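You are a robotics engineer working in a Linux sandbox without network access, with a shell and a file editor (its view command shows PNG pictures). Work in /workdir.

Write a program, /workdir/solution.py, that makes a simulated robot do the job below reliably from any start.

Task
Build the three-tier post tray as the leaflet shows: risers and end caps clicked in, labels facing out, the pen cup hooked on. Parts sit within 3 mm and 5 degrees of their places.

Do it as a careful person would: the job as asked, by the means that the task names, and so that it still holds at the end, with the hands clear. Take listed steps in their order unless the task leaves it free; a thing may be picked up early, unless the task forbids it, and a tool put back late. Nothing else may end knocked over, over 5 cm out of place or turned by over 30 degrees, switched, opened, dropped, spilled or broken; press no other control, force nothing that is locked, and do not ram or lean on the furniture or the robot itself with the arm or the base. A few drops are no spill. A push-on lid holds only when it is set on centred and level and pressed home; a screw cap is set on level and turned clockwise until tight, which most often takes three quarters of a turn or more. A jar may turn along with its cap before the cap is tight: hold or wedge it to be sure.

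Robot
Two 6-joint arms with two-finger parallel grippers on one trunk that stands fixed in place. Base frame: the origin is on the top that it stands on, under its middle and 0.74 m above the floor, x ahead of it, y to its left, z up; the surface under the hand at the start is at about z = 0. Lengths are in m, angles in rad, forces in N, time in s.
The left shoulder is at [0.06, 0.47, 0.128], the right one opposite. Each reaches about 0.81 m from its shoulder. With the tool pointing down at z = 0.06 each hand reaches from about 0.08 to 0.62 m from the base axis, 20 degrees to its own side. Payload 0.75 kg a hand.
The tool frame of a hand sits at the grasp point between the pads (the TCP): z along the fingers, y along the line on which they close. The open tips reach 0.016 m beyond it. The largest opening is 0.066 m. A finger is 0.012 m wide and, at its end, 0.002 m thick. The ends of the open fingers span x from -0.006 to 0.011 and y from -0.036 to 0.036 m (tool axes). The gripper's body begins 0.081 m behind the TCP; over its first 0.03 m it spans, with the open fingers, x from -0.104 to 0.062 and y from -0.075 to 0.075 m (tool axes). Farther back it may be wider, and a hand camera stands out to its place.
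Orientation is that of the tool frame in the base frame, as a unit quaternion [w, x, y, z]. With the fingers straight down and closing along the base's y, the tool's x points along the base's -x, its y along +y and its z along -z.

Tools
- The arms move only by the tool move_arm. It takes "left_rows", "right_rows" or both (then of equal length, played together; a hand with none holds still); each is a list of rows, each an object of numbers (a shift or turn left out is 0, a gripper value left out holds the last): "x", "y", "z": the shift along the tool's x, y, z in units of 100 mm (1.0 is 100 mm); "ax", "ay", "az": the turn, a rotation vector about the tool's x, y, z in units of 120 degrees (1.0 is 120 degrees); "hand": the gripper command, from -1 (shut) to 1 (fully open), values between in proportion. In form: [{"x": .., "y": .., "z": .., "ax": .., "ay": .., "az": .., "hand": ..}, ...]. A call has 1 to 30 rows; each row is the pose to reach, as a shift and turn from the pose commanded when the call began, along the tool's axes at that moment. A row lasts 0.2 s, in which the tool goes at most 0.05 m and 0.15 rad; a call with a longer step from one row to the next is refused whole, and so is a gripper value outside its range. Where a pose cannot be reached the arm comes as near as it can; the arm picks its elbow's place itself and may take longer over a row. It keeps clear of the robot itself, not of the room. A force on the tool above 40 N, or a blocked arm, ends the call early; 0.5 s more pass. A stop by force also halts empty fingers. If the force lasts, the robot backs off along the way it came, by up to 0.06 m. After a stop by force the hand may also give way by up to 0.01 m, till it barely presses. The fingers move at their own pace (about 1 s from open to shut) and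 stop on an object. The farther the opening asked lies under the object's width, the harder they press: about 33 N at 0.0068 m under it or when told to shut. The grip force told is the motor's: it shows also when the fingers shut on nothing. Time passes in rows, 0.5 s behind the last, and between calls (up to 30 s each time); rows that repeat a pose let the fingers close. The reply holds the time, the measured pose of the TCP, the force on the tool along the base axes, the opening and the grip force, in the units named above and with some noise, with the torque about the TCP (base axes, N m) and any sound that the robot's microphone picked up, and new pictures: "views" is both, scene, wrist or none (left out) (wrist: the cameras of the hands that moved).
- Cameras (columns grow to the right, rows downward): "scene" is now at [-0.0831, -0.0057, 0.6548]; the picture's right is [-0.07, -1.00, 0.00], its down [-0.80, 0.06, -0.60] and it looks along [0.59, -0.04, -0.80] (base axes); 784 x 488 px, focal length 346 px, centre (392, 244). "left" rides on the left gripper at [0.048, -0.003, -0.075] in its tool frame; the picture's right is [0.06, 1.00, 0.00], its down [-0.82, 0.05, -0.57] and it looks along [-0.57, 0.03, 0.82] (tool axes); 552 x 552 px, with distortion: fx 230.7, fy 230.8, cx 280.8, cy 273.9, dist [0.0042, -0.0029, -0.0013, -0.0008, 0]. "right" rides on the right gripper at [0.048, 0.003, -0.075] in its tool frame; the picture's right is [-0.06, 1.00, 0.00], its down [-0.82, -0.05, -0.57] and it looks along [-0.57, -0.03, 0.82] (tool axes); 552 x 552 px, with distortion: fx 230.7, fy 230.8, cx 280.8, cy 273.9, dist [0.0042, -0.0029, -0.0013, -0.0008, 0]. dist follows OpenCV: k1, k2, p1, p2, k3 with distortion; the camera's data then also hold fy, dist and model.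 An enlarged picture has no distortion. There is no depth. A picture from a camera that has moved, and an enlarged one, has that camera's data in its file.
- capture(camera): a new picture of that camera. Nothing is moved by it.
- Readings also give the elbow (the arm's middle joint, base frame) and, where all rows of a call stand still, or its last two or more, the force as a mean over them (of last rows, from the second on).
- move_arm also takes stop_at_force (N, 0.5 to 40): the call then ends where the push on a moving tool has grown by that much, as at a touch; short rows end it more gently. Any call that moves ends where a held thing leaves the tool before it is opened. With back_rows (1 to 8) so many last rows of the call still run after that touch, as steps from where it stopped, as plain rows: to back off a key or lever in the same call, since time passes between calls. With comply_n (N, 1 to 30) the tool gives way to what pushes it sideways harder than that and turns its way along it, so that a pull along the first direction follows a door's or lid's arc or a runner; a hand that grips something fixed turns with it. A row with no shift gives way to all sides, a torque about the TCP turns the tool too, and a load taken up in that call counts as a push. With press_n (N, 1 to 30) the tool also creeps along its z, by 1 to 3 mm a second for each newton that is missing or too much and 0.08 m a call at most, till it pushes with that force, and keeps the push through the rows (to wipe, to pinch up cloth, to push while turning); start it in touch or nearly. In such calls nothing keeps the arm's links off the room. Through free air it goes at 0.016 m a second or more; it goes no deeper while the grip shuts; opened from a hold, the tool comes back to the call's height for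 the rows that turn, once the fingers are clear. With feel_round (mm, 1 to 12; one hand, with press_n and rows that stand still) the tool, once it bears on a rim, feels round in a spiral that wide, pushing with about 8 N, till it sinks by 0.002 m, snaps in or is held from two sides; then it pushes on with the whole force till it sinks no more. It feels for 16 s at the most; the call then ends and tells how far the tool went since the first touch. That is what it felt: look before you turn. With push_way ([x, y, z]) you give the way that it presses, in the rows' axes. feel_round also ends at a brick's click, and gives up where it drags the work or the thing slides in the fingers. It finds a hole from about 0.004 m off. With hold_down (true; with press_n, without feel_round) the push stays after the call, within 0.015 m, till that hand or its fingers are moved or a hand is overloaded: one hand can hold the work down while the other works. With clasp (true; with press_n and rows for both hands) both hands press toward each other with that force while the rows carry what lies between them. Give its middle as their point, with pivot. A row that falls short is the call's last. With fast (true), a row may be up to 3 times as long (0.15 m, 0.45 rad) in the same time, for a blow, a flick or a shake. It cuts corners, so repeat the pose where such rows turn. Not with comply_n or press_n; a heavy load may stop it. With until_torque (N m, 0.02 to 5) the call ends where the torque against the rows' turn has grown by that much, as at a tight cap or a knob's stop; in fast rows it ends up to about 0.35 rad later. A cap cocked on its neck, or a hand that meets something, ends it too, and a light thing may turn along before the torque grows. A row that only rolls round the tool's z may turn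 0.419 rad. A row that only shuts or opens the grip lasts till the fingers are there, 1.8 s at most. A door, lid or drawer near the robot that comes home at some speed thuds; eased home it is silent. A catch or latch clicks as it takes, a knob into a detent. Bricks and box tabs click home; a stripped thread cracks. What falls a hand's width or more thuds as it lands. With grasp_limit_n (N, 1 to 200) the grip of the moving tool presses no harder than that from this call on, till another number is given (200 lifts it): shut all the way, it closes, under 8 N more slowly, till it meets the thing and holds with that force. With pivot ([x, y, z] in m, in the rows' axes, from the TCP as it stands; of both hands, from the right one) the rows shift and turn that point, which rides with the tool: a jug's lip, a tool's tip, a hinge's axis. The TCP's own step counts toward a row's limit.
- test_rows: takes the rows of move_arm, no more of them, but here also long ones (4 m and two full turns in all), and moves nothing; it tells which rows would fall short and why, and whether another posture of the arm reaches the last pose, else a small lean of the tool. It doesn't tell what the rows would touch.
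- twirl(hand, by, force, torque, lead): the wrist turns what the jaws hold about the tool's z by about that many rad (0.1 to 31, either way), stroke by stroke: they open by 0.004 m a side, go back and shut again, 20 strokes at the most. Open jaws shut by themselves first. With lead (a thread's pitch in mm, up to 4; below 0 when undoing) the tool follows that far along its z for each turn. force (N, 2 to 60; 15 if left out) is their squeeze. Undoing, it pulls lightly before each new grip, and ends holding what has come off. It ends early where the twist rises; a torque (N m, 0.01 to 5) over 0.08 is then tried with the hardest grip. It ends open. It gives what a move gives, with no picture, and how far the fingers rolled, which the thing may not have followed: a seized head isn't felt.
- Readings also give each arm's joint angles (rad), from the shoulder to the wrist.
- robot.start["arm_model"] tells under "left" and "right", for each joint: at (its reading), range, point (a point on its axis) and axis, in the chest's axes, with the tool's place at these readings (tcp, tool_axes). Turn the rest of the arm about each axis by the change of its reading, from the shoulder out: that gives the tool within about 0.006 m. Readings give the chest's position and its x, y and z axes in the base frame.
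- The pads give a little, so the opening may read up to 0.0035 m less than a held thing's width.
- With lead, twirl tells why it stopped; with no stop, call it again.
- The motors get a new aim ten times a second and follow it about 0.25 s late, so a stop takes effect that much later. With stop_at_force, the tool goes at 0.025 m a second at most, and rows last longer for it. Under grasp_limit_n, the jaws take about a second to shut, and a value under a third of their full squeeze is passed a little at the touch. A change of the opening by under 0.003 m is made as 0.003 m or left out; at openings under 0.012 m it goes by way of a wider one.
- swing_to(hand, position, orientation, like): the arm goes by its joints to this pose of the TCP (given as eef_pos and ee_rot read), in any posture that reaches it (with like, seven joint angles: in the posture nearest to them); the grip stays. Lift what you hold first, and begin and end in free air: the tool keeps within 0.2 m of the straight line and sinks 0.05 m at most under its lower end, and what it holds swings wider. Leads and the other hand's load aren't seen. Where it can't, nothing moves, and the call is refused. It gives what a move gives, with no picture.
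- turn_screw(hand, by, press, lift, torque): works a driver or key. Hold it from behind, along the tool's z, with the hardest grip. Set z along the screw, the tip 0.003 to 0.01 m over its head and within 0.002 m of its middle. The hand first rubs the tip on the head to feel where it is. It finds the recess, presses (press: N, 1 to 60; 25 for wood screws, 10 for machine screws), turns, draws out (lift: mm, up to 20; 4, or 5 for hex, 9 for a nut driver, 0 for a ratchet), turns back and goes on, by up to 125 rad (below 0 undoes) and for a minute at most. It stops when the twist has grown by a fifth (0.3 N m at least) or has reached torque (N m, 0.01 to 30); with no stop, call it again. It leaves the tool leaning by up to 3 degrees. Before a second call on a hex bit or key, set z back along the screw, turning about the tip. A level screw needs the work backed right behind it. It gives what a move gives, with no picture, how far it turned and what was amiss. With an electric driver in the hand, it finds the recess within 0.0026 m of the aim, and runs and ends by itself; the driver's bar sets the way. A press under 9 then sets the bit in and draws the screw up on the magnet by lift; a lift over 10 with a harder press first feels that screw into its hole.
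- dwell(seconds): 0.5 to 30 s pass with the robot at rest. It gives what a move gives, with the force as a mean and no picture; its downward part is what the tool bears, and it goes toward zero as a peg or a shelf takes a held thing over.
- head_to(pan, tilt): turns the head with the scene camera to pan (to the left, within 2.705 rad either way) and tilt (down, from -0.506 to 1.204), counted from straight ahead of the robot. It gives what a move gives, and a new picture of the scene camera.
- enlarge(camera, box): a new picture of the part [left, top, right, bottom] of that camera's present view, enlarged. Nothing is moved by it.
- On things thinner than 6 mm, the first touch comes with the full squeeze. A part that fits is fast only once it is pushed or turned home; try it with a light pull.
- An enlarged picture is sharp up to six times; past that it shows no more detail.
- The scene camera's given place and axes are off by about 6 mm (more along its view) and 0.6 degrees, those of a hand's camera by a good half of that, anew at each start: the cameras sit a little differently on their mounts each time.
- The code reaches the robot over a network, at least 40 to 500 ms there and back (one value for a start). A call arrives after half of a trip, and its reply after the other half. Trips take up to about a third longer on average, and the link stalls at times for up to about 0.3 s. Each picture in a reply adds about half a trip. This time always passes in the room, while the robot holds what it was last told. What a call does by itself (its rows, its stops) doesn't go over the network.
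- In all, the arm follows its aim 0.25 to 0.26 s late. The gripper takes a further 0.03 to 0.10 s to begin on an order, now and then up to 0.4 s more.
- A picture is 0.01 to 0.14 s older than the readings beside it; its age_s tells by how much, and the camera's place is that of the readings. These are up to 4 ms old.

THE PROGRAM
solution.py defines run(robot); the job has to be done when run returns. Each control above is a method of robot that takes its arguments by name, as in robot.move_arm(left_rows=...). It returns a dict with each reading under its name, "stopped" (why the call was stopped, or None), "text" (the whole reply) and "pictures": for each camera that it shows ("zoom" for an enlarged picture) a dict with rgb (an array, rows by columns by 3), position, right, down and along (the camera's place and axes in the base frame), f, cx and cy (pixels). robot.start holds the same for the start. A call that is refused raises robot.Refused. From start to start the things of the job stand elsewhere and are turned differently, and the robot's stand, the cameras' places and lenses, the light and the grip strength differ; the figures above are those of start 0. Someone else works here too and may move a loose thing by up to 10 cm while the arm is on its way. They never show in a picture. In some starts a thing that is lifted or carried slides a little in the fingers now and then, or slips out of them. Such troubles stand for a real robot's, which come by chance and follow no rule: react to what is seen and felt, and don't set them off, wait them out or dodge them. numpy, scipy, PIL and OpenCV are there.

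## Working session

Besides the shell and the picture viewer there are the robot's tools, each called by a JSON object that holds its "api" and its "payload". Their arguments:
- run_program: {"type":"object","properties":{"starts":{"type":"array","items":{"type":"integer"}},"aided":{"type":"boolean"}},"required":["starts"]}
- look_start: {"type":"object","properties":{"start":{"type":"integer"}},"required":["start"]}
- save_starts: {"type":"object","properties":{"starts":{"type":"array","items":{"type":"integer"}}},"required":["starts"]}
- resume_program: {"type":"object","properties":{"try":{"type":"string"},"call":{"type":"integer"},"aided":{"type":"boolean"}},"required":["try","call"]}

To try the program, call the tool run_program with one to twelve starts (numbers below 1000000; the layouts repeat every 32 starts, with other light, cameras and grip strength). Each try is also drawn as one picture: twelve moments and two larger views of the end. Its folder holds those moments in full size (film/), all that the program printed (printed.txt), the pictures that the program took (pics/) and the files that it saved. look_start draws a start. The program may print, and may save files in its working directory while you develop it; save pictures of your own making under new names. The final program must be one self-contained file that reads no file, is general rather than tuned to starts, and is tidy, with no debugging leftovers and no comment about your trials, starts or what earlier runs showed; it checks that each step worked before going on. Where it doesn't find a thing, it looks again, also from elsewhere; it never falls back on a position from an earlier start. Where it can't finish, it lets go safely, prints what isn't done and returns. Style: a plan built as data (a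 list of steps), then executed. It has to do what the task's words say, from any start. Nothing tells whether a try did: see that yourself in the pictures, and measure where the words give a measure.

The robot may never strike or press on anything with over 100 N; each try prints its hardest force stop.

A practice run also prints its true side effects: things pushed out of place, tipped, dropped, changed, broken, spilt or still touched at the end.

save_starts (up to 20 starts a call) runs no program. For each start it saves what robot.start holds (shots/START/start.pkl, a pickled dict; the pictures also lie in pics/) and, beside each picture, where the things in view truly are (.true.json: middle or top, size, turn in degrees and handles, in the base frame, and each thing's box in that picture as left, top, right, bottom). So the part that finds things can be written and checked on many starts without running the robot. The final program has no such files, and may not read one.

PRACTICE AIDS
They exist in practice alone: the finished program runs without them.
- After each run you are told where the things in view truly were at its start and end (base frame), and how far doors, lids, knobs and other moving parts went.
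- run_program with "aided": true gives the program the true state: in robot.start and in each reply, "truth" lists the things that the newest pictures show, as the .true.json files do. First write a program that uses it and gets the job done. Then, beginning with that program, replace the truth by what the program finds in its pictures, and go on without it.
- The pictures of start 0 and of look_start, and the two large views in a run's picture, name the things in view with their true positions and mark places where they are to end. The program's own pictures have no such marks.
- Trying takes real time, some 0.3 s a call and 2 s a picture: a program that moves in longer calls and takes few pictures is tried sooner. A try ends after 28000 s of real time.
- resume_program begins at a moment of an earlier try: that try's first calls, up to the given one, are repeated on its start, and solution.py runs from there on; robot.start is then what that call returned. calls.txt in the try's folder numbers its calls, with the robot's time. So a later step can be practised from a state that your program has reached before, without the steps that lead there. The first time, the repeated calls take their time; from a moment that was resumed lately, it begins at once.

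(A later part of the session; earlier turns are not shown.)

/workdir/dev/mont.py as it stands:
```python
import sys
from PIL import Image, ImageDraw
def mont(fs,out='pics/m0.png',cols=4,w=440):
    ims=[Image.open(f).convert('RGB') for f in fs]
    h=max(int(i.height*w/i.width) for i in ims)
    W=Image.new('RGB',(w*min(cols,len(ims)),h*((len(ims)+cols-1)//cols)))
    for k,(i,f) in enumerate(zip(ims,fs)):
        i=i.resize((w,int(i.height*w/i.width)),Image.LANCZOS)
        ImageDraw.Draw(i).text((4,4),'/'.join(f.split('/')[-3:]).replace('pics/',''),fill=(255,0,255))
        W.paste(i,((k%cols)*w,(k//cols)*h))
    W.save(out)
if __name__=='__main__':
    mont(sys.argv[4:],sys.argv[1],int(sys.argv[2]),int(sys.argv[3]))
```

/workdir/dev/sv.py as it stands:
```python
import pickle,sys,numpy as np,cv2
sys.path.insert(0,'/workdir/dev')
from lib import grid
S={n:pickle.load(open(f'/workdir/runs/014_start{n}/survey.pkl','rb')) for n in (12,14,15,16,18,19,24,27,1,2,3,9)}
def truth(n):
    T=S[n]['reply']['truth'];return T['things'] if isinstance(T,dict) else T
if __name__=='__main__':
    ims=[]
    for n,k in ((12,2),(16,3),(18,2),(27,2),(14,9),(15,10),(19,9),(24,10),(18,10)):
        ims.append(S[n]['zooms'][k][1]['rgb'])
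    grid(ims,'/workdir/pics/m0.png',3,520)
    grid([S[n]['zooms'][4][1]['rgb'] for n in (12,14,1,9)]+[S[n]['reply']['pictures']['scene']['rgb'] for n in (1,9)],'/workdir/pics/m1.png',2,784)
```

View /tmp/m.jpg

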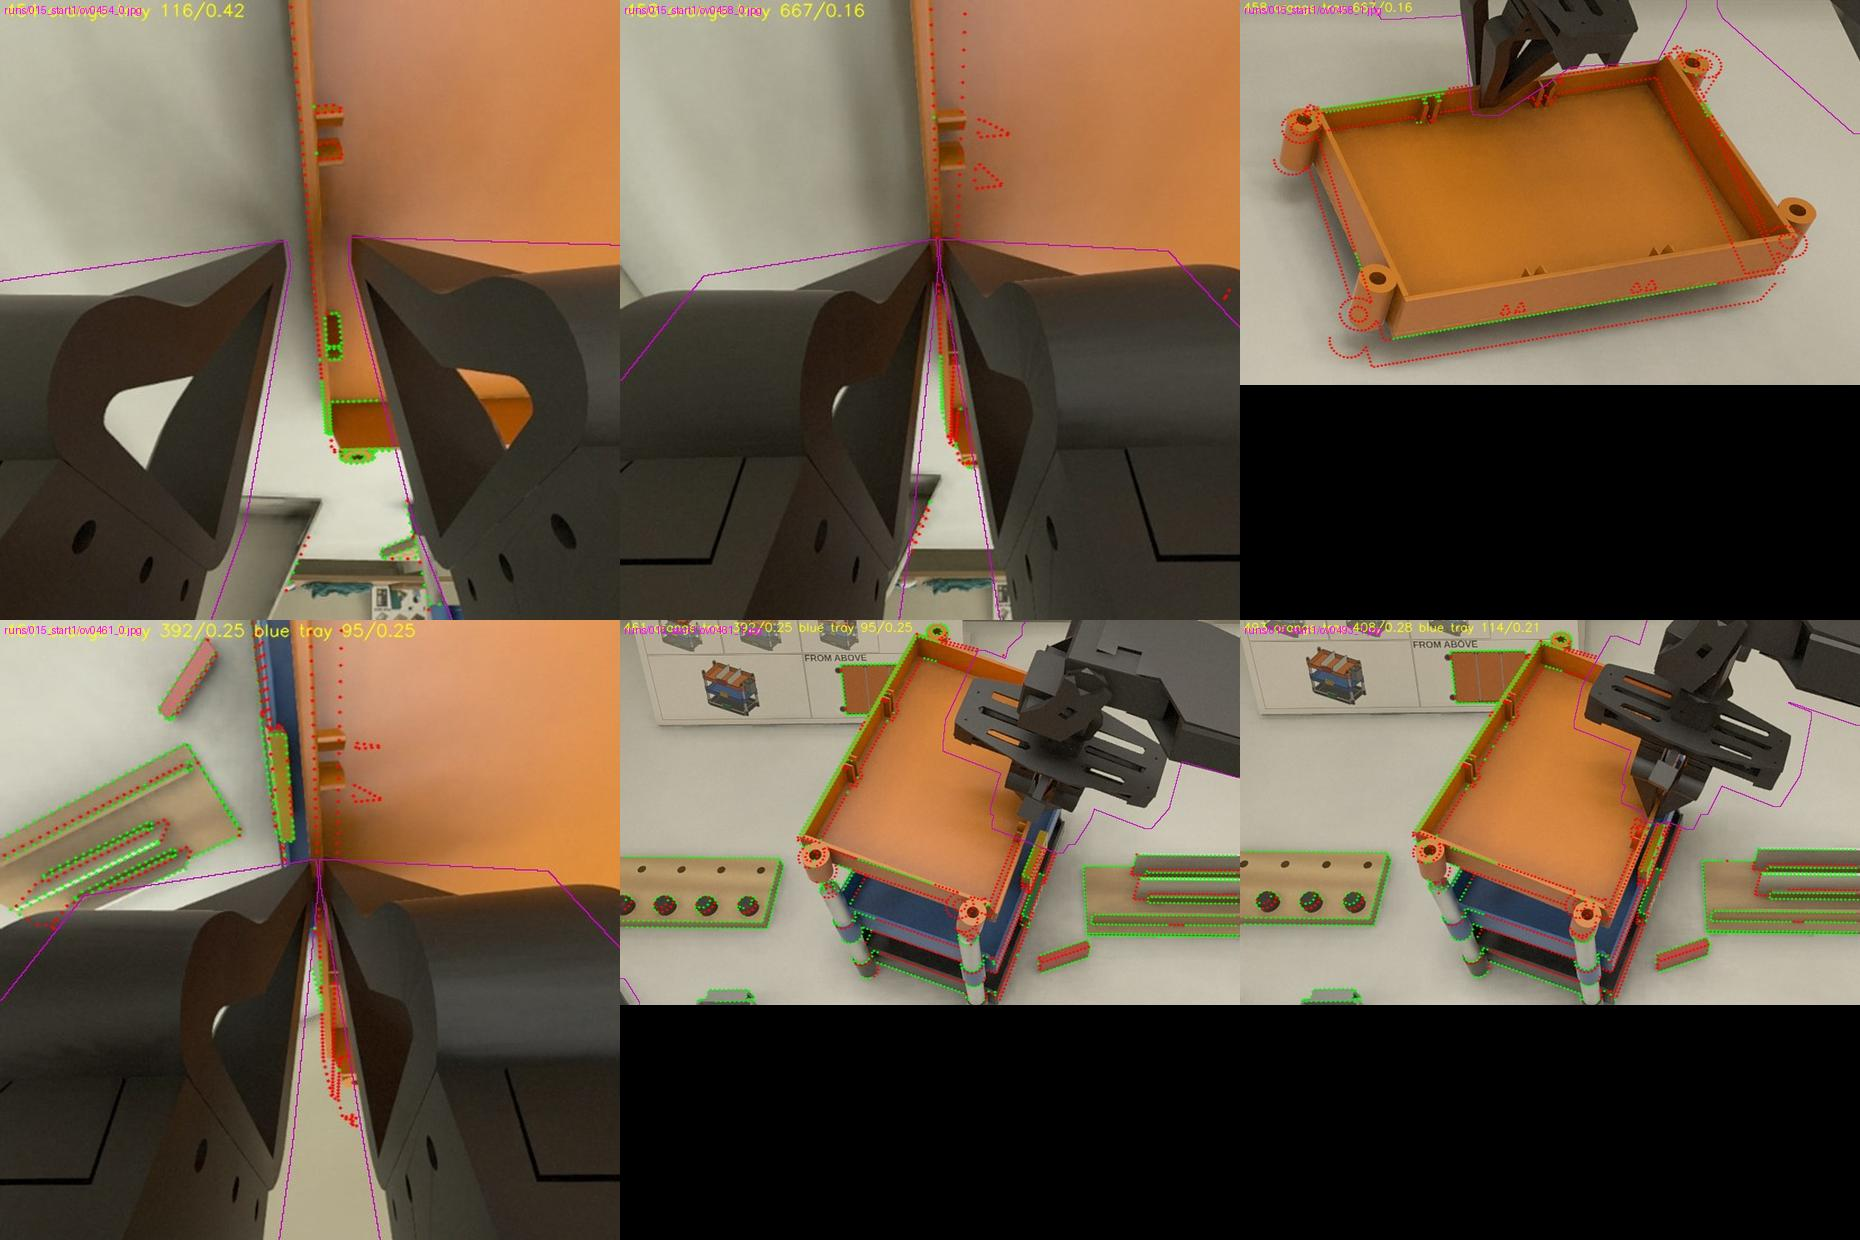

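```bash
cd /workdir && cat dev/t11.py; ls dev; ls runs/015_start1/pics | head; for s in 0 1 2 3 4 6 9 12 14 15 16 18; do echo "--- $s"; awk '/== (fit|lay) .* tray/{p=1;n=0} p&&/==|grip|held/{print; n++} n>=6{p=0}' runs/015_start$s/log.txt | cut -c1-130 | head -24; done
```

```text
"""finder on the stored surveys"""
import sys,runpy,time
sys.path.insert(0,'/workdir/dev')
from sv import *
M=runpy.run_path('/workdir/dev/fake.py');globals().update({k:v for k,v in M.items() if not k.startswith('__')})
G=M['search'].__globals__
from lib import overlay as _o
np.set_printoptions(precision=1,suppress=True,linewidth=200)
class Replay(Fake):
    def __init__(s,n): super().__init__(n);s.start=S[n]['start'];s.S=S[n]
    def capture(s,camera):
        r=s.rep();r['pictures']={camera:s.S['reply']['pictures']['scene'] if camera=='scene' else s.S['hands'][camera]};return r
    def enlarge(s,camera,box):
        def iou(b):
            w=min(b[2],box[2])-max(b[0],box[0]);h=min(b[3],box[3])-max(b[1],box[1]);i=max(w,0)*max(h,0)
            return i/((b[2]-b[0])*(b[3]-b[1])+(box[2]-box[0])*(box[3]-box[1])-i)
        b,z=max(s.S['zooms'],key=lambda x:iou(x[0]))
        def inside(b): return b[0]<=box[0]+25 and b[2]>=box[2]-25 and b[1]<=box[1]+15 and b[3]>=box[3]-15
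        ins=[x for x in s.S['zooms'] if inside(x[0])]
        if ins: b,z=min(ins,key=lambda x:x[0][2]-x[0][0])
        elif iou(b)<.25:
            p=dict(s.S['reply']['pictures']['scene']);k=784/(box[2]-box[0])
            p.update(rgb=cv2.resize(p['rgb'][box[1]:box[3],box[0]:box[2]],(784,488),interpolation=cv2.INTER_CUBIC),f=p['f']*k,cx=(p['cx']-box[0])*k,cy=(p['cy']-box[1])*k);z=p
        return dict(text='',pictures={'zoom':z})
V='-v' in sys.argv
if not V: G['print']=lambda *a:None
NAMES={'black bottom tray':'black tray','blue middle tray':'blue tray','orange top tray':'orange tray','grey pen cup':'pen cup'}
for n in [int(a) for a in sys.argv[1:] if a!='-v'] or S:
    c=Cell(Replay(n))
    for a in c.arms: c.travel(a,PARKED,WIDEST)
    v=c.capture();t0=time.time()
    for p in c.parts.values():
        if p.lost:
            if not search(c,p,v): print(n,p.name,'NOT FOUND')
    c.fit([v],[])
    out=[]
    for t in truth(n):
        p=c.parts.get(NAMES.get(t['name'],t['name']))
        if p and not p.lost:
            out.append('%s %s %d%s%s'%(p.name[:3],(p.middle-t['centre'])*1e3,wrap(heading(p.world)-t['yaw']*DEG)/DEG,' lean %d/%d'%(lean(p.world)/DEG,t['tilt']) if max(t['tilt'],lean(p.world)/DEG)>4 else '','' if p.read else ' unread'))
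    print(n,'%.0fs'%(time.time()-t0),'; '.join(out),[(k,c.parts[k].world[:2,3]*1e3,round(heading(c.parts[k].world)/DEG)) for k in('leaflet','rack','stand')])
D.pkl
base0.py
devtools.py
ed.py
fake.py
fing.py
finger.npy
fr.py
fr2.py
hands.pkl
jt.py
k1.py
lib.py
mont.py
mounts.npy
p1_geom.py
p2_shapes.py
p4_vision.py
parts_cal.py
plan.py
selfcol.npy
site_study.py
sv.py
t1.py
t10.py
t11.py
t12.py
t13.py
t14.py
t15.py
t16.py
t17.py
t18.py
t19.py
t2.py
t20.py
t3.py
t4.py
t5.py
t6.py
t7.py
t8.py
t9.py
x1.py
x2.py
x3.py
x4.py
x5.py
x6.py
x7.py
000_left.json
000_left.png
000_right.json
000_right.png
000_scene.json
000_scene.png
001_scene.json
001_scene.png
007_scene.json
007_scene.png
--- 0
#39 == lay black tray left [-0.8 -78.5 25.0 179.8 -0.0 9.0] 1.5625 [255.0 30.0 3.0 0.0 0.0 -5.0]
#49   grip 0.0032 32.8
#52   held 0.3 422.6111 0.5051 [] [5.1 -1.6 -0.2 -9.4 -1.7 -0.6]
#52   held 5 422.2518 0.5035 [] [5.2 -1.6 0.1 -9.4 -1.8 -0.5]
#53    t=62 stopped in row 29 (left hand): the held thing left the tool; the commanded pose is now the measured one
#53 Trouble: the left arm stopped: stopped in row 29 (left hand): the held thing left the tool; the commanded pose is now the meas
--- 1
#60 == lay black tray left [-0.0 78.5 27.0 0.0 180.0 0.0] 0.7959 [275.0 65.0 3.0 0.0 0.0 -20.0]
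#67   grip 0.0033 33.1
#70   held 0.3 701.9278 0.5794 [] [1.6 -5.5 0.7 -7.7 -0.7 -0.4]
#70   held 5 701.5588 0.5786 [] [-0.5 -5.4 3.1 -7.7 -1.0 -0.5]
#73   held 0.3 442.8297 0.4417 [] [0.1 -5.4 2.6 -7.3 -0.9 -0.3]
#73   held 5 457.07 0.328 [] [3.4 -5.2 1.6 -7.1 -4.4 -0.5]
#248 == fit blue tray left [-111.5 -0.0 27.0 -127.3 127.3 0.0] 0.023 1.2436
#255   grip 0.003 32.4
#258   held 0.3 533.6038 0.4522 [] [0.7 -0.1 0.4 -1.2 -0.1 -0.1]
#258   held 5 532.6279 0.4494 [] [0.7 -0.1 0.4 -1.3 -0.1 -0.1]
#261   held 0.3 285.109 0.6199 [[146.83, 0.33]] [0.6 -0.2 0.1 -1.2 0.0 -0.1]
#261   held 5 285.0807 0.6182 [[147.83, 0.33]] [0.6 -0.1 0.1 -1.2 0.1 -0.1]
#448 == fit orange tray right [-0.8 -78.5 25.0 0.0 174.3 0.0] 0.023 2.131
#455   grip 0.003 32.4
#458   held 0.3 659.3519 0.1025 [] [-1.4 0.0 0.2 -0.0 0.0 0.0]
#458   held 5 667.1139 0.1587 [] [-5.3 6.4 -11.7 12.1 3.5 0.3]
#461   held 0.3 390.3725 0.2436 [[96.95, 0.25]] [-6.6 6.0 -8.4 11.2 -1.4 0.7]
#461   held 5 392.832 0.2522 [[95.55, 0.25]] [-4.2 6.3 -15.1 11.9 -3.5 0.9]
--- 2
#39 == lay black tray left [-0.0 78.5 27.0 0.0 180.0 0.0] 0.8256 [260.0 10.0 3.0 0.0 0.0 -15.0]
#46   grip 0.0032 23.9
#49   held 0.3 387.6373 0.5246 [] [0.6 -2.6 -2.4 -4.8 -0.6 -0.1]
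#49   held 5 384.8819 0.5268 [] [0.5 -2.5 -2.3 -4.9 -0.6 -0.2]
#52   held 0.3 292.5491 0.3984 [] [-0.5 -2.6 -3.7 -5.1 1.8 -0.1]
#52   held 5 288.9502 0.4072 [] [-1.0 -2.7 -4.8 -5.1 2.2 -0.1]
#213 == fit blue tray left [-0.0 78.5 27.0 0.0 180.0 0.0] 0.023 0.7535
#220   grip 0.0031 24.1
#223   held 0.3 532.6096 0.5757 [] [0.4 0.1 -0.8 -0.6 -0.3 0.0]
#223   held 5 532.2176 0.5755 [] [0.4 0.1 -0.8 -0.6 -0.3 0.0]
#226   held 0.3 285.2749 0.6784 [[73.43, 0.45]] [2.0 0.1 -2.2 -0.8 0.3 0.1]
#226   held 5 284.3842 0.6765 [[73.43, 0.45]] [2.3 0.1 -2.7 -0.7 0.4 0.1]
#406 == fit orange tray right [0.8 -78.5 25.0 -179.8 0.0 9.0] 0.023 1.4549
#413   grip 0.0031 23.9
#416   held 0.3 356.5444 0.4709 [] [0.1 -0.6 -2.6 -0.9 -0.5 -0.0]
#416   held 5 376.5615 0.2456 [] [15.1 -0.9 2.1 -1.8 -6.1 -0.6]
#420   held 0.3 342.6125 0.5757 [[78.62, 0.24]] [0.1 -0.5 -2.8 -1.0 -0.4 -0.0]
#420   held 5 344.0652 0.5745 [[79.08, 0.24]] [0.1 -0.5 -2.8 -1.0 -0.4 -0.0]
--- 3
#39 == lay black tray right [0.0 -78.5 25.0 -180.0 0.0 0.0] 1.2454 [255.0 10.0 3.0 0.0 0.0 -15.0]
#47   grip 0.0032 32.8
#50   held 0.3 395.9099 0.4392 [] [-0.1 -1.8 -0.1 -8.4 -1.3 -0.0]
#50   held 5 400.0032 0.4093 [] [1.5 -3.6 5.0 -7.2 -1.8 -0.7]
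#53   held 0.3 392.3762 0.3094 [] [0.2 -1.9 -0.3 -8.6 -1.8 -0.0]
#53   held 5 393.7767 0.2974 [] [-3.6 -2.0 2.9 -8.6 -1.0 0.0]
#230 == fit blue tray left [-111.5 0.4 27.0 124.3 -124.3 6.2] 0.023 1.4182
#237   grip 0.003 33.4
#240   held 0.3 598.0972 0.4602 [] [-0.5 0.6 -1.6 -1.4 0.1 0.2]
#240   held 5 618.1743 0.2604 [] [4.9 1.8 3.8 -0.5 -6.9 2.0]
#243   held 0.3 296.886 0.6053 [[92.93, 0.39]] [-0.6 0.5 -1.6 -1.4 0.1 0.3]
#243   held 5 300.9993 0.6006 [[95.93, 0.38]] [-0.6 0.5 -1.5 -1.4 0.1 0.3]
#433 == fit orange tray right [-0.0 -78.5 25.0 0.0 180.0 0.0] 0.023 1.2527
#441   grip 0.003 32.8
#444   held 0.3 494.1968 0.5391 [] [-0.1 0.4 -0.3 1.2 -0.0 0.2]
#444   held 5 579.3626 0.2694 [] [3.1 4.4 -19.0 10.4 -2.7 0.2]
#447   held 0.3 365.5795 0.5793 [[111.43, 0.3]] [0.1 0.1 0.4 1.0 0.3 0.1]
#447   held 5 366.1439 0.6117 [[113.43, 0.34]] [-0.5 0.1 6.6 1.3 0.2 0.1]
--- 4
#39 == lay black tray left [-0.0 78.5 27.0 0.0 180.0 0.0] 0.7608 [265.0 50.0 3.0 0.0 0.0 -25.0]
#47 == lay black tray left [-0.0 78.5 27.0 0.0 180.0 0.0] 0.7736 [265.0 50.0 3.0 0.0 0.0 -25.0]
#54   grip 0.0032 33.1
#57   held 0.3 429.496 0.6072 [] [1.8 -1.9 -0.7 -8.4 -1.4 -0.0]
#57   held 5 427.1677 0.6543 [] [1.6 -1.9 0.2 -8.7 -1.5 -0.0]
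#60   held 0.3 450.4188 0.4877 [] [1.8 -2.0 0.7 -9.0 -1.8 -0.1]
#60   held 5 451.5039 0.4926 [] [1.7 -2.0 1.3 -9.0 -1.9 -0.1]
#237 == fit blue tray left [-111.5 -0.0 27.0 -127.3 127.3 0.0] 0.023 1.2264
#245   grip 0.003 32.8
#248   held 0.3 520.287 0.4938 [] [1.0 0.0 0.1 -1.2 0.3 -0.0]
#248   held 5 554.2778 0.2632 [] [4.4 1.3 4.1 -0.7 -5.3 1.8]
#251   held 0.3 309.0101 0.6562 [[112.01, 0.4]] [1.0 -0.0 0.1 -1.4 0.4 0.1]
#251   held 5 309.0043 0.6562 [[112.01, 0.4]] [1.0 -0.0 0.2 -1.4 0.4 0.1]
#488 == fit orange tray right [0.0 -78.5 25.0 -180.0 0.0 0.0] 0.023 1.5113
#495   grip 0.003 33.4
#498   held 0.3 366.4794 0.3167 [] [-0.4 0.1 10.0 2.7 -0.3 0.0]
#498   held 5 395.5347 0.2696 [] [0.8 1.2 19.4 5.9 -2.0 -1.2]
#501   held 0.3 317.0218 0.4138 [[126.67, 0.28]] [-0.4 -0.2 8.4 2.0 0.3 0.1]
#501   held 5 316.9913 0.4664 [[123.67, 0.29]] [-0.1 0.0 0.6 2.0 0.0 0.1]
--- 6
#39 == lay black tray left [-0.0 78.5 27.0 0.0 180.0 0.0] 0.9492 [265.0 45.0 3.0 0.0 0.0 -25.0]
#46   grip 0.0031 32.8
#49   held 0.3 319.923 0.2389 [] [2.4 -2.9 1.4 -4.7 -0.5 -0.6]
#49   held 5 282.1265 0.2783 [] [2.1 -2.8 2.4 -4.8 -0.9 -0.6]
#52   held 0.3 403.3564 0.5415 [] [1.2 -3.0 1.3 -4.8 -0.2 -0.6]
#52   held 5 418.6998 0.3758 [] [9.7 -3.0 0.4 -4.9 -1.4 -0.7]
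#219 == fit blue tray left [-111.5 -0.0 27.0 -127.3 127.3 0.0] 0.023 1.2691
#226   grip 0.0031 33.0
#229   held 0.3 571.1793 0.1915 [] [1.1 1.0 3.0 -0.7 -4.5 1.5]
#229   held 5 575.3932 0.2705 [] [3.3 1.6 3.5 -0.5 -6.6 2.2]
#232   held 0.3 323.3689 0.2148 [[130.39, 0.43]] [2.7 1.7 3.9 -0.7 -6.3 2.1]
#232   held 5 321.2574 0.4062 [[151.73, 0.43]] [-2.8 1.7 -1.4 -0.6 1.1 2.0]
#373 == fit blue tray left [-0.0 78.5 27.0 0.0 180.0 0.0] 0.023 0.6867
#380   grip 0.0031 33.1
#383   held 0.3 390.6351 0.689 [] [-1.4 0.2 0.9 -0.9 -0.5 -0.0]
#383   held 5 390.8447 0.6879 [] [-1.4 0.2 0.9 -0.9 -0.5 -0.0]
#386   held 0.3 358.6762 0.7032 [[136.99, 0.46]] [-1.3 0.2 0.9 -1.0 -0.5 -0.1]
#386   held 5 359.6901 0.7034 [[136.99, 0.46]] [-1.4 0.2 1.0 -1.0 -0.6 -0.1]
#702 == fit orange tray right [0.8 -78.5 25.0 -179.8 0.0 9.0] 0.023 1.5551
#716   grip 0.0 26.0
#720 == fit orange tray right [0.8 -78.5 25.0 -179.8 0.0 9.0] 0.023 1.5573
#734   grip 0.0 24.0
#738 == fit orange tray right [0.8 -78.5 25.0 -179.8 0.0 9.0] 0.023 1.559
#752   grip 0.0 23.2
--- 9
#59 == lay black tray left [-0.0 78.5 27.0 0.0 180.0 0.0] 0.9759 [265.0 40.0 3.0 0.0 0.0 -25.0]
#68   grip 0.0033 28.1
#71   held 0.3 751.53 0.5859 [] [3.1 -4.7 -3.5 -7.5 -0.7 -0.2]
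#71   held 5 752.0955 0.5842 [] [3.2 -4.7 -3.4 -7.6 -0.7 -0.2]
#74   held 0.3 448.7195 0.4064 [] [2.5 -4.8 -3.4 -7.5 -0.3 -0.2]
#74   held 5 459.9623 0.3311 [] [7.2 -4.9 -0.2 -7.4 -4.3 -0.4]
#414 == fit blue tray left [-0.4 78.5 27.0 0.0 174.3 0.0] 0.023 0.8194
#425 == fit blue tray left [-0.8 78.5 26.9 0.0 168.5 0.0] 0.023 1.0281
#435 == fit blue tray left [-0.8 78.5 26.9 0.0 168.5 0.0] 0.023 0.9893
#443   grip 0.003 28.0
#446   held 0.3 554.9578 0.0424 [] [0.7 -0.0 -0.5 0.0 0.1 0.0]
#446   held 5 551.9924 0.0416 [] [0.7 -0.0 -0.5 0.0 0.1 0.0]
#450   held 0.3 369.94 0.1887 [[154.35, 0.21]] [3.2 0.0 -5.4 -3.6 -3.2 0.6]
#450   held 5 358.9311 0.2462 [[138.33, 0.23]] [25.9 0.5 3.8 0.4 2.4 -0.4]
#807 == fit orange tray right [0.8 -78.5 25.0 -179.8 0.0 9.0] 0.023 1.8242
#821   grip 0.0 20.5
--- 12
#42 == lay black tray left [-0.0 78.5 27.0 0.0 180.0 0.0] 0.8544 [265.0 40.0 3.0 0.0 0.0 -25.0]
#49   grip 0.0034 25.3
#52   held 0.3 641.451 0.6113 [] [-0.4 -4.1 -0.1 -9.4 -0.2 -1.1]
#52   held 5 641.4176 0.6123 [] [-0.7 -4.5 1.5 -9.2 -0.6 -0.9]
#55   held 0.3 449.2081 0.4134 [] [-0.7 -4.3 0.6 -9.5 0.1 -1.1]
#55   held 5 447.0156 0.3994 [] [-2.1 -4.3 4.1 -9.5 -1.2 -1.1]
#231 == fit blue tray left [-111.5 -0.0 27.0 -127.3 127.3 0.0] 0.023 1.2583
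#238   grip 0.0031 25.6
#241   held 0.3 548.6153 0.3093 [] [2.4 0.2 2.5 -1.4 -3.5 0.5]
#241   held 5 551.8164 0.3114 [] [4.7 -0.1 2.9 -1.8 -5.3 0.2]
#244   held 0.3 301.2968 0.5521 [[123.43, 0.33]] [0.3 0.0 1.2 -1.8 -0.7 0.1]
#244   held 5 300.4647 0.5608 [[123.43, 0.33]] [0.1 0.0 0.8 -1.8 -0.3 0.1]
--- 14
#39 == lay black tray right [0.0 -78.5 25.0 -180.0 0.0 0.0] 1.2519 [260.0 10.0 3.0 0.0 0.0 -15.0]
#46   grip 0.0032 32.9
#49   held 0.3 397.0559 0.3618 [] [1.0 -1.4 1.5 -7.4 -0.3 -0.1]
#49   held 5 396.2189 0.4255 [] [-0.4 -1.9 0.4 -8.5 -0.8 0.1]
#52   held 0.3 386.0325 0.3419 [] [1.2 -1.3 1.0 -7.7 -0.4 -0.1]
#52   held 5 383.3112 0.3387 [] [-3.1 -1.2 2.7 -7.6 -0.6 -0.2]
#210 == fit blue tray left [-111.5 0.4 27.0 124.3 -124.3 6.2] 0.023 1.4168
#217   grip 0.003 32.4
#220   held 0.3 667.0021 0.4042 [] [0.5 0.0 0.4 -1.5 0.1 -0.2]
#220   held 5 672.6006 0.2362 [] [6.7 0.2 3.7 -1.9 -6.2 0.1]
#223   held 0.3 295.4168 0.6256 [[55.0, 0.34]] [0.5 -0.0 0.5 -1.6 0.2 -0.2]
#223   held 5 294.3987 0.6264 [[55.0, 0.34]] [0.5 -0.0 0.6 -1.6 0.2 -0.2]
#472 == fit orange tray right [-0.0 -78.5 25.0 0.0 180.0 0.0] 0.023 1.3441
#486   grip 0.003 32.9
#489   held 0.3 715.105 0.1919 [] [-0.2 1.0 14.1 7.2 -0.8 -0.1]
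#489   held 5 681.4044 0.2292 [] [-2.8 -0.1 22.3 7.2 1.4 3.1]
#490    t=709 stopped in row 3 (right hand): the held thing left the tool; the commanded pose is now the measured one
#490 Trouble: the right arm stopped: stopped in row 3 (right hand): the held thing left the tool; the commanded pose is now the me
#496 == fit orange tray right [-0.0 -78.5 25.0 0.0 180.0 0.0] 0.023 1.3711
#504   grip 0.003 33.0
#507   held 0.3 650.1782 0.4534 [] [-0.3 -0.1 -3.2 0.5 0.3 -0.0]
#507   held 5 650.1597 0.4538 [] [-0.3 -0.1 -3.2 0.5 0.3 -0.0]
#510   held 0.3 347.5388 0.5474 [[75.36, 0.3]] [-0.1 -0.1 -3.9 0.8 0.7 -0.0]
#510   held 5 347.7262 0.5475 [[75.36, 0.3]] [-0.1 -0.1 -4.0 0.7 0.8 -0.0]
--- 15
#39 == lay black tray left [-0.8 78.5 26.9 0.0 168.5 0.0] 1.1161 [255.0 30.0 3.0 0.0 0.0 -25.0]
#48   grip 0.0033 27.5
#51   held 0.3 663.6058 0.6473 [] [0.5 -2.9 0.0 -9.1 -0.7 -0.2]
#51   held 5 663.035 0.6466 [] [0.5 -2.6 0.3 -9.1 -0.8 -0.1]
#54   held 0.3 440.0994 0.4487 [] [0.2 -2.4 0.6 -9.2 -0.6 0.2]
#54   held 5 438.8715 0.452 [] [0.1 -2.3 1.1 -9.2 -0.7 0.2]
#205 == fit blue tray left [-0.0 78.5 27.0 0.0 180.0 0.0] 0.023 0.7196
#212   grip 0.003 26.9
#215   held 0.3 580.8396 0.5643 [] [-0.1 0.1 0.8 -0.8 -0.1 -0.2]
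#215   held 5 581.5025 0.5657 [] [0.0 0.1 0.8 -0.8 -0.1 -0.2]
#218   held 0.3 349.5058 0.5881 [[129.46, 0.36]] [-0.4 0.1 0.8 -0.9 0.0 -0.0]
#218   held 5 347.7329 0.5864 [[129.46, 0.36]] [-0.3 0.1 1.0 -0.9 0.0 -0.0]
#427 == fit orange tray right [111.5 -1.2 26.8 -118.0 118.0 17.8] 0.023 1.698
#436   grip 0.003 27.4
#439   held 0.3 392.349 0.4282 [] [1.3 0.1 -0.0 1.5 0.1 -0.3]
#439   held 5 391.8864 0.4294 [] [1.3 0.1 -0.0 1.5 0.1 -0.3]
#443   held 0.3 478.2074 0.518 [[115.81, 0.3]] [1.2 0.1 -0.2 1.6 0.1 -0.2]
#443   held 5 479.5146 0.5162 [[115.81, 0.3]] [1.2 0.1 -0.2 1.6 0.1 -0.2]
--- 16
#63 == lay black tray right [0.0 -78.5 25.0 -180.0 0.0 0.0] 1.264 [265.0 10.0 3.0 0.0 0.0 -15.0]
#72   grip 0.0033 32.9
#75   held 0.3 356.6123 0.2811 [] [1.3 -1.3 0.5 -1.4 -0.5 -0.3]
#75   held 5 389.8411 0.2851 [] [2.0 -0.4 8.7 -4.0 1.5 -1.2]
#76    t=123 stopped in row 10 (right hand): the held thing left the tool; the commanded pose is now the measured one
#76 Trouble: the right arm stopped: stopped in row 10 (right hand): the held thing left the tool; the commanded pose is now the me
#83 == lay black tray left [-0.0 78.5 27.0 0.0 180.0 0.0] 0.8147 [265.0 10.0 3.0 0.0 0.0 -15.0]
#95   grip 0.0035 32.8
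#98   held 0.3 337.7265 0.6508 [] [3.8 -4.7 3.5 -1.4 -0.2 -0.9]
#98   held 5 337.6881 0.6516 [] [3.8 -4.7 3.5 -1.4 -0.2 -0.9]
#101   held 0.3 284.6215 0.5616 [] [4.1 -4.8 3.2 -1.9 -0.2 -1.1]
#101   held 5 280.8398 0.5473 [] [4.4 -4.8 3.3 -1.9 -0.2 -1.1]
--- 18
#42 == lay black tray left [-0.8 -78.5 25.0 0.0 174.3 0.0] 1.481 [255.0 20.0 3.0 0.0 0.0 -25.0]
#50   grip 0.0034 25.1
#53   held 0.3 387.3548 0.5956 [] [0.8 4.6 -2.3 7.2 1.1 -0.2]
#53   held 5 388.3463 0.5968 [] [0.9 4.6 -1.8 7.2 0.9 -0.2]
#56   held 0.3 271.5702 0.0569 [] [1.3 4.6 -1.9 7.2 0.7 -0.2]
#56   held 5 273.5823 0.08 [] [1.0 4.6 -2.0 7.2 0.8 -0.2]
#217 == fit blue tray left [-111.5 -0.0 27.0 -127.3 127.3 0.0] 0.023 1.2484
#225   grip 0.0032 25.0
#228   held 0.3 593.2495 0.5033 [] [0.3 -0.0 -0.0 -1.4 0.2 0.0]
#228   held 5 624.9524 0.2748 [] [3.5 1.6 5.0 -0.7 -6.0 2.0]
#231   held 0.3 299.3282 0.577 [[107.19, 0.35]] [0.2 -0.1 0.0 -1.5 0.3 0.1]
#231   held 5 299.3572 0.5785 [[108.19, 0.35]] [0.2 -0.1 0.1 -1.5 0.3 0.1]
#419 == fit orange tray right [-2.4 -78.5 24.6 0.0 162.8 0.0] 0.023 2.2672
#428   grip 0.0032 24.6
#431   held 0.3 638.2741 0.5123 [] [-1.2 0.1 -0.2 1.1 -0.1 0.1]
#431   held 5 629.4639 0.1952 [] [-4.5 7.1 -12.1 9.4 -6.6 -7.5]
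#434   held 0.3 346.1245 0.6126 [[84.94, 0.27]] [-1.4 0.1 0.1 1.2 -0.2 0.1]
#434   held 5 345.822 0.6192 [[84.76, 0.27]] [-1.5 0.1 1.0 1.2 -0.3 0.1]
```

```bash
cd /workdir && grep -n "Trouble\|#### step\|==\|found\|searched\|dropped" runs/015_start16/log.txt | cut -c1-150 | head -70
```

```text
6:#7 found blue tray [412.4 304.6 -0.0 0.0 -0.0 -91.2]
12:#8 found orange tray [422.6 -347.5 0.0 -0.0 -0.1 -90.7]
15:#9 found black tray [365.2 -50.5 3.1 -0.1 -0.1 -83.3]
17:#10 found leaflet [526.2 149.3 16.0 0.2 26.8 -0.2]
20:#11 found rack [272.3 261.0 0.3 0.0 -0.1 0.2]
35:#24 found stand [289.0 -350.6 -0.2 -0.1 -0.1 0.1]
58:#30 found end cap 4 [182.3 21.9 10.3 77.0 -61.9 -58.7]
77:#31 found pen cup [512.0 -107.0 -0.2 -0.2 -0.3 94.9]
83:#32 found green label [309.5 -475.2 0.3 -0.1 0.6 115.9]
89:#33 found yellow label [211.2 -436.3 0.0 0.0 0.1 -94.0]
94:#34 found red label [191.2 -224.1 -0.9 0.8 0.7 139.8]
100:#43 == lay end cap 4 left [17.2 0.0 9.0 -0.0 -99.8 -0.0] 5.0498 [97.8 240.6 10.0 75.7 58.1 58.1]
110:#63 == lay black tray right [0.0 -78.5 25.0 -180.0 0.0 0.0] 1.264 [265.0 10.0 3.0 0.0 0.0 -15.0]
118:#76 Trouble: the right arm stopped: stopped in row 10 (right hand): the held thing left the tool; the commanded pose is now the measured one
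119:#77 dropped black tray 0.0
123:#83 found black tray [270.2 -38.3 2.0 -0.0 -0.1 -24.5]
124:#83 == lay black tray left [-0.0 78.5 27.0 0.0 180.0 0.0] 0.8147 [265.0 10.0 3.0 0.0 0.0 -15.0]
135:#110 #### step black tray True
136:#111 == fit riser 6 left [0.0 0.0 16.0 0.0 151.4 0.0] 0.036 0.8914
141:#119 Trouble: the fingers missed the riser 6
142:#123 == fit riser 6 left [0.0 0.0 16.0 0.0 151.4 0.0] 0.036 0.9043
147:#131 Trouble: the fingers missed the riser 6
148:#135 == fit riser 6 left [0.0 0.0 16.0 0.0 151.4 0.0] 0.036 0.9017
153:#142 Trouble: the fingers missed the riser 6
154:#146 == fit riser 6 left [0.0 0.0 16.0 0.0 151.4 0.0] 0.036 0.9003
204:#194 Trouble: the riser 6 does not go in
280:#279 searched riser 6 False [125.9 394.5 7.3 41.7 99.9 101.3]
281:#281 == fit riser 5 left [0.0 0.0 16.0 0.0 151.4 0.0] 0.036 0.909
286:#289 Trouble: the fingers missed the riser 5
287:#293 == fit riser 5 left [0.0 0.0 16.0 0.0 151.4 0.0] 0.036 0.9072
292:#302 Trouble: the fingers missed the riser 5
293:#306 == fit riser 5 left [0.0 0.0 16.0 0.0 151.4 0.0] 0.036 0.9077
343:#359 Trouble: the riser 5 does not go in
395:#425 found riser 5 [354.7 -70.7 12.9 1.3 125.8 127.6]
396:#425 == fit riser 5 left [-12.9 0.0 22.6 0.0 117.0 0.0] 0.036 3.5754
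401:#437 Trouble: the left arm stopped: stopped in row 1 (left hand): the force on the tool passed its limit at 51 N (the readings are from after the 
402:#442 == fit riser 5 left [-15.6 0.0 23.9 0.0 117.0 0.0] 0.036 3.6271
406:#452 Trouble: the riser 5 is not where it was
407:#456 == fit riser 5 left [-14.3 0.0 23.3 0.0 117.0 0.0] 0.036 3.6342
409:#458 Trouble: the riser 5 is not where it was
410:#458 #### step riser False
```

View /workdir/runs/015_start16/film.png

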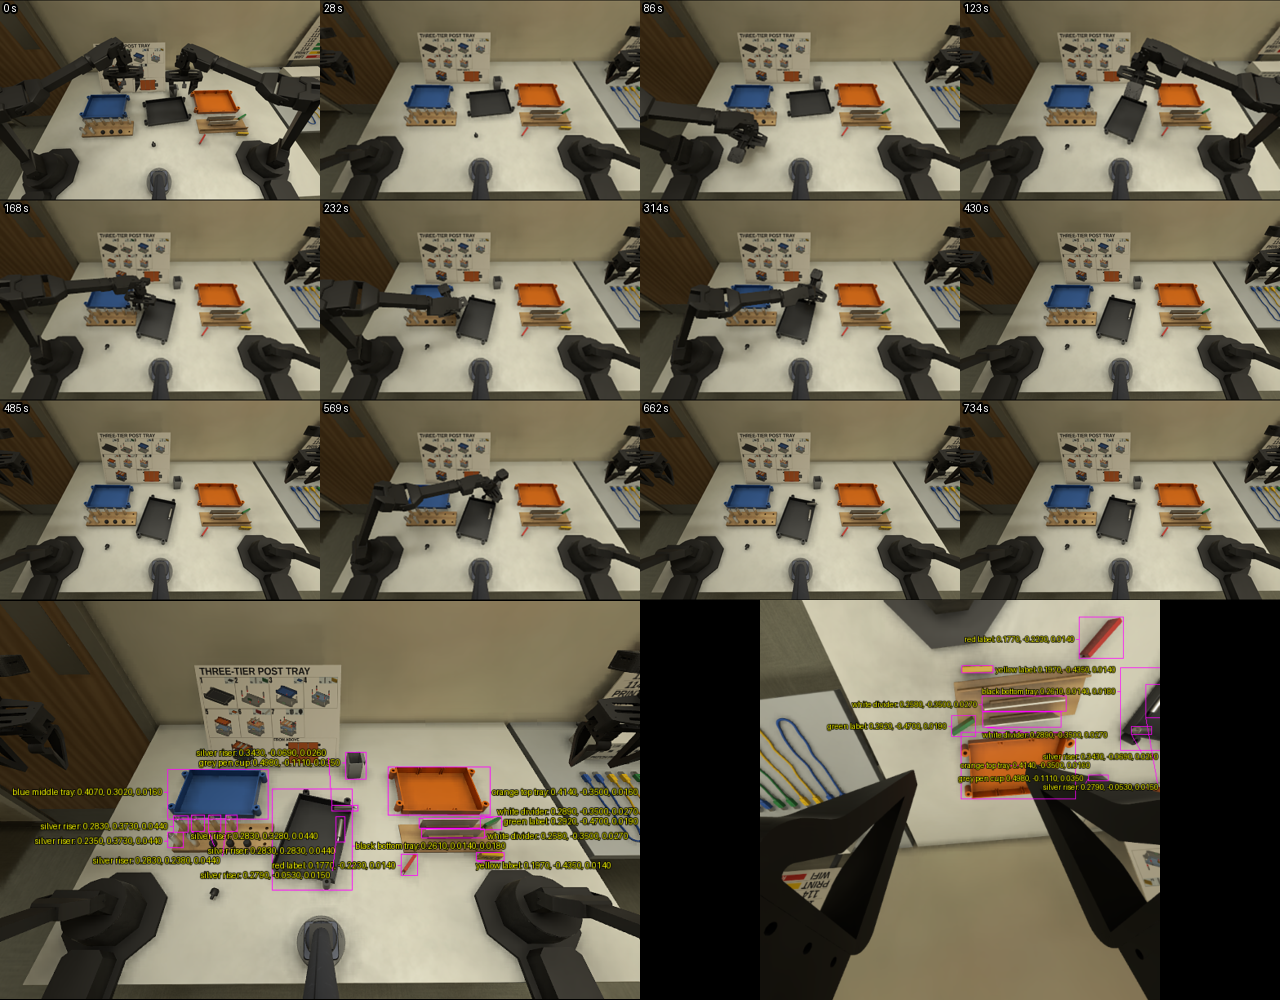

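```bash
cd /workdir && sed -n 96,175p runs/015_start16/log.txt | cut -c1-170; python3 dev/mont.py /tmp/m.jpg 4 480 $(ls runs/015_start16/ov0{03[6-9],098,113,115,116,117,118,156,157,158,159}*.jpg 2>/dev/null)
```

```text
#36 fingers 0.9143 [-4.9 -0.2 1.8 0.3 -0.1 0.2]
#38 peek rack [[112.64, 0.34]]
#41 peek stand [[196.68, 0.67]]
#41 site [0.0 -30.0 10.0] 2.1791 0.0295
#43 == lay end cap 4 left [17.2 0.0 9.0 -0.0 -99.8 -0.0] 5.0498 [97.8 240.6 10.0 75.7 58.1 58.1]
#45   look 41.3412 0.3902 [-1.7 -1.2 27.8 -1.5 0.1 -0.8]
#48   look 42.5315 0.3594 [5.6 0.3 18.4 0.4 -0.2 0.0]
#51   look 39.7643 0.3322 [1.1 0.3 1.0 0.4 -0.6 -0.1]
#52   grip 0.0186 32.8
#54   held 0.3 28.7833 0.0948 [] [1.1 -0.0 1.0 -0.0 -0.6 0.0]
#54   held 5 29.7864 0.1441 [] [1.1 -0.0 1.0 -0.0 -0.6 0.0]
#56   held 0.3 30.5724 0.0754 [] [1.1 -0.0 1.0 -0.0 -0.6 0.0]
#56   held 5 29.766 0.1133 [] [1.1 -0.0 1.0 -0.0 -0.6 0.0]
#61   laid [[43.16, 0.0]] [97.2 241.5 10.0 -122.9 32.9 -127.3]
#63 == lay black tray right [0.0 -78.5 25.0 -180.0 0.0 0.0] 1.264 [265.0 10.0 3.0 0.0 0.0 -15.0]
#65   look 100.9909 0.6602 [-3.5 1.5 38.3 -0.2 -0.3 -0.3]
#67   look 96.715 0.6492 [-0.1 1.9 19.4 -0.0 0.2 0.0]
#71   look 90.4161 0.6217 [1.6 -0.3 -0.1 0.0 0.1 0.2]
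#72   grip 0.0033 32.9
#75   held 0.3 356.6123 0.2811 [] [1.3 -1.3 0.5 -1.4 -0.5 -0.3]
#75   held 5 389.8411 0.2851 [] [2.0 -0.4 8.7 -4.0 1.5 -1.2]
#76    t=123 stopped in row 10 (right hand): the held thing left the tool; the commanded pose is now the measured one
#76 Trouble: the right arm stopped: stopped in row 10 (right hand): the held thing left the tool; the commanded pose is now the measured one
#77 dropped black tray 0.0
#82 origin black tray 572.4842 0.0028
#83    guess black tray [261.8 -37.7 3.0] -24 0 cover 0.99 due 359 share 0.71 merit 1.91
#83    guess black tray [261.8 -37.7 3.0] 156 0 cover 0.99 due 356 share 0.56 merit 1.72
#83 found black tray [270.2 -38.3 2.0 -0.0 -0.1 -24.5]
#83 == lay black tray left [-0.0 78.5 27.0 0.0 180.0 0.0] 0.8147 [265.0 10.0 3.0 0.0 0.0 -15.0]
#85   look 111.6899 0.5162 [-6.4 4.2 36.3 -0.7 -0.6 -0.6]
#87   look 92.6478 0.5157 [-0.1 -0.0 17.1 -0.2 -0.3 0.0]
#91   look 91.3432 0.5284 [0.0 0.3 4.8 -0.0 -0.1 -0.0]
#95   grip 0.0035 32.8
#98   held 0.3 337.7265 0.6508 [] [3.8 -4.7 3.5 -1.4 -0.2 -0.9]
#98   held 5 337.6881 0.6516 [] [3.8 -4.7 3.5 -1.4 -0.2 -0.9]
#101   held 0.3 284.6215 0.5616 [] [4.1 -4.8 3.2 -1.9 -0.2 -1.1]
#101   held 5 280.8398 0.5473 [] [4.4 -4.8 3.3 -1.9 -0.2 -1.1]
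#107   laid [[84.08, 0.46]] [266.9 10.3 0.9 -0.7 -1.0 -15.1]
#110 check black tray 326.1392 0.7717
#110 #### step black tray True
#111 == fit riser 6 left [0.0 0.0 16.0 0.0 151.4 0.0] 0.036 0.8914
#113   look 29.68 0.3918 [10.5 -3.6 27.3 0.8 -1.9 -0.4]
#115   look 36.64 0.3933 [8.1 0.4 15.9 0.2 -0.1 0.3]
#118   look 45.04 0.3969 [0.6 0.9 2.0 -0.2 -0.1 0.4]
#119   grip 0.0116 32.7
#119 Trouble: the fingers missed the riser 6
#123 == fit riser 6 left [0.0 0.0 16.0 0.0 151.4 0.0] 0.036 0.9043
#125   look 26.48 0.2698 [14.7 3.3 31.2 0.3 -0.1 0.2]
#128   look 34.4 0.3557 [7.6 0.7 16.1 -0.2 -0.0 -0.0]
#130   look 42.88 0.4303 [-1.0 -0.4 -0.4 -0.5 -0.0 -0.2]
#131   grip 0.0117 32.9
#131 Trouble: the fingers missed the riser 6
#135 == fit riser 6 left [0.0 0.0 16.0 0.0 151.4 0.0] 0.036 0.9017
#137   look 26.32 0.4317 [13.8 -0.8 32.6 -0.1 -0.1 0.1]
#139   look 34.4 0.4525 [7.8 -0.3 16.2 -0.1 0.1 -0.4]
#141   look 42.48 0.4611 [-1.0 -0.2 -0.1 0.1 -0.1 -0.1]
#142   grip 0.012 32.9
#142 Trouble: the fingers missed the riser 6
#146 == fit riser 6 left [0.0 0.0 16.0 0.0 151.4 0.0] 0.036 0.9003
#148   look 24.8 0.3545 [17.9 4.6 28.7 -0.1 0.1 0.0]
#150   look 34.24 0.4676 [9.3 -1.1 13.8 0.0 0.2 0.1]
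#153   look 42.48 0.3983 [-0.8 -0.7 0.4 -0.0 -0.3 0.0]
#154   grip 0.0121 32.4
#156   held 0.3 29.76 0.1676 [] [-0.6 0.6 0.5 0.4 -1.5 -0.2]
#156   held 5 29.52 0.1655 [] [-0.4 0.5 0.4 0.3 -2.1 -0.1]
#158   held 0.3 30.16 0.1779 [[91.08, 0.63]] [-0.5 0.7 0.3 0.5 -1.7 -0.3]
#158   held 5 30.56 0.1605 [[91.7, 0.63]] [-0.5 0.7 -4.2 0.5 -1.2 -0.2]
#158   seat [6.2 8.1 30.8]
#162   held 0.3 29.76 0.1786 [[100.74, 0.62]] [-0.4 0.7 0.3 0.6 -1.7 -0.3]
#162   held 5 30.96 0.1721 [[101.75, 0.63]] [-4.0 0.7 0.0 0.6 3.4 -0.3]
#162   seat [-1.7 0.3 16.1]
#163   lined [-1.0 -1.0 15.7]
#164   down [0.2 -1.5 10.5] [0.2 0.4 4.0]
#165   down [3.1 -4.5 10.4] [2.6 -5.1 9.2]
#166   down [3.3 -4.7 10.4] [0.6 -0.5 4.3]
#167   held 0.3 30.8 0.1102 [[98.4, 0.62]] [-0.4 0.7 0.3 0.6 -1.7 -0.3]
#167   held 5 31.84 0.1331 [[97.8, 0.62]] [-0.4 0.7 0.3 0.6 -1.7 -0.3]
#167   seat [3.3 -4.4 10.4]
#169   held 0.3 30.88 0.1043 [[97.75, 0.65]] [-0.4 0.7 0.3 0.6 -1.7 -0.3]
#169   held 5 28.48 0.12 [[98.76, 0.64]] [-0.4 0.7 0.3 0.6 -1.7 -0.3]
```

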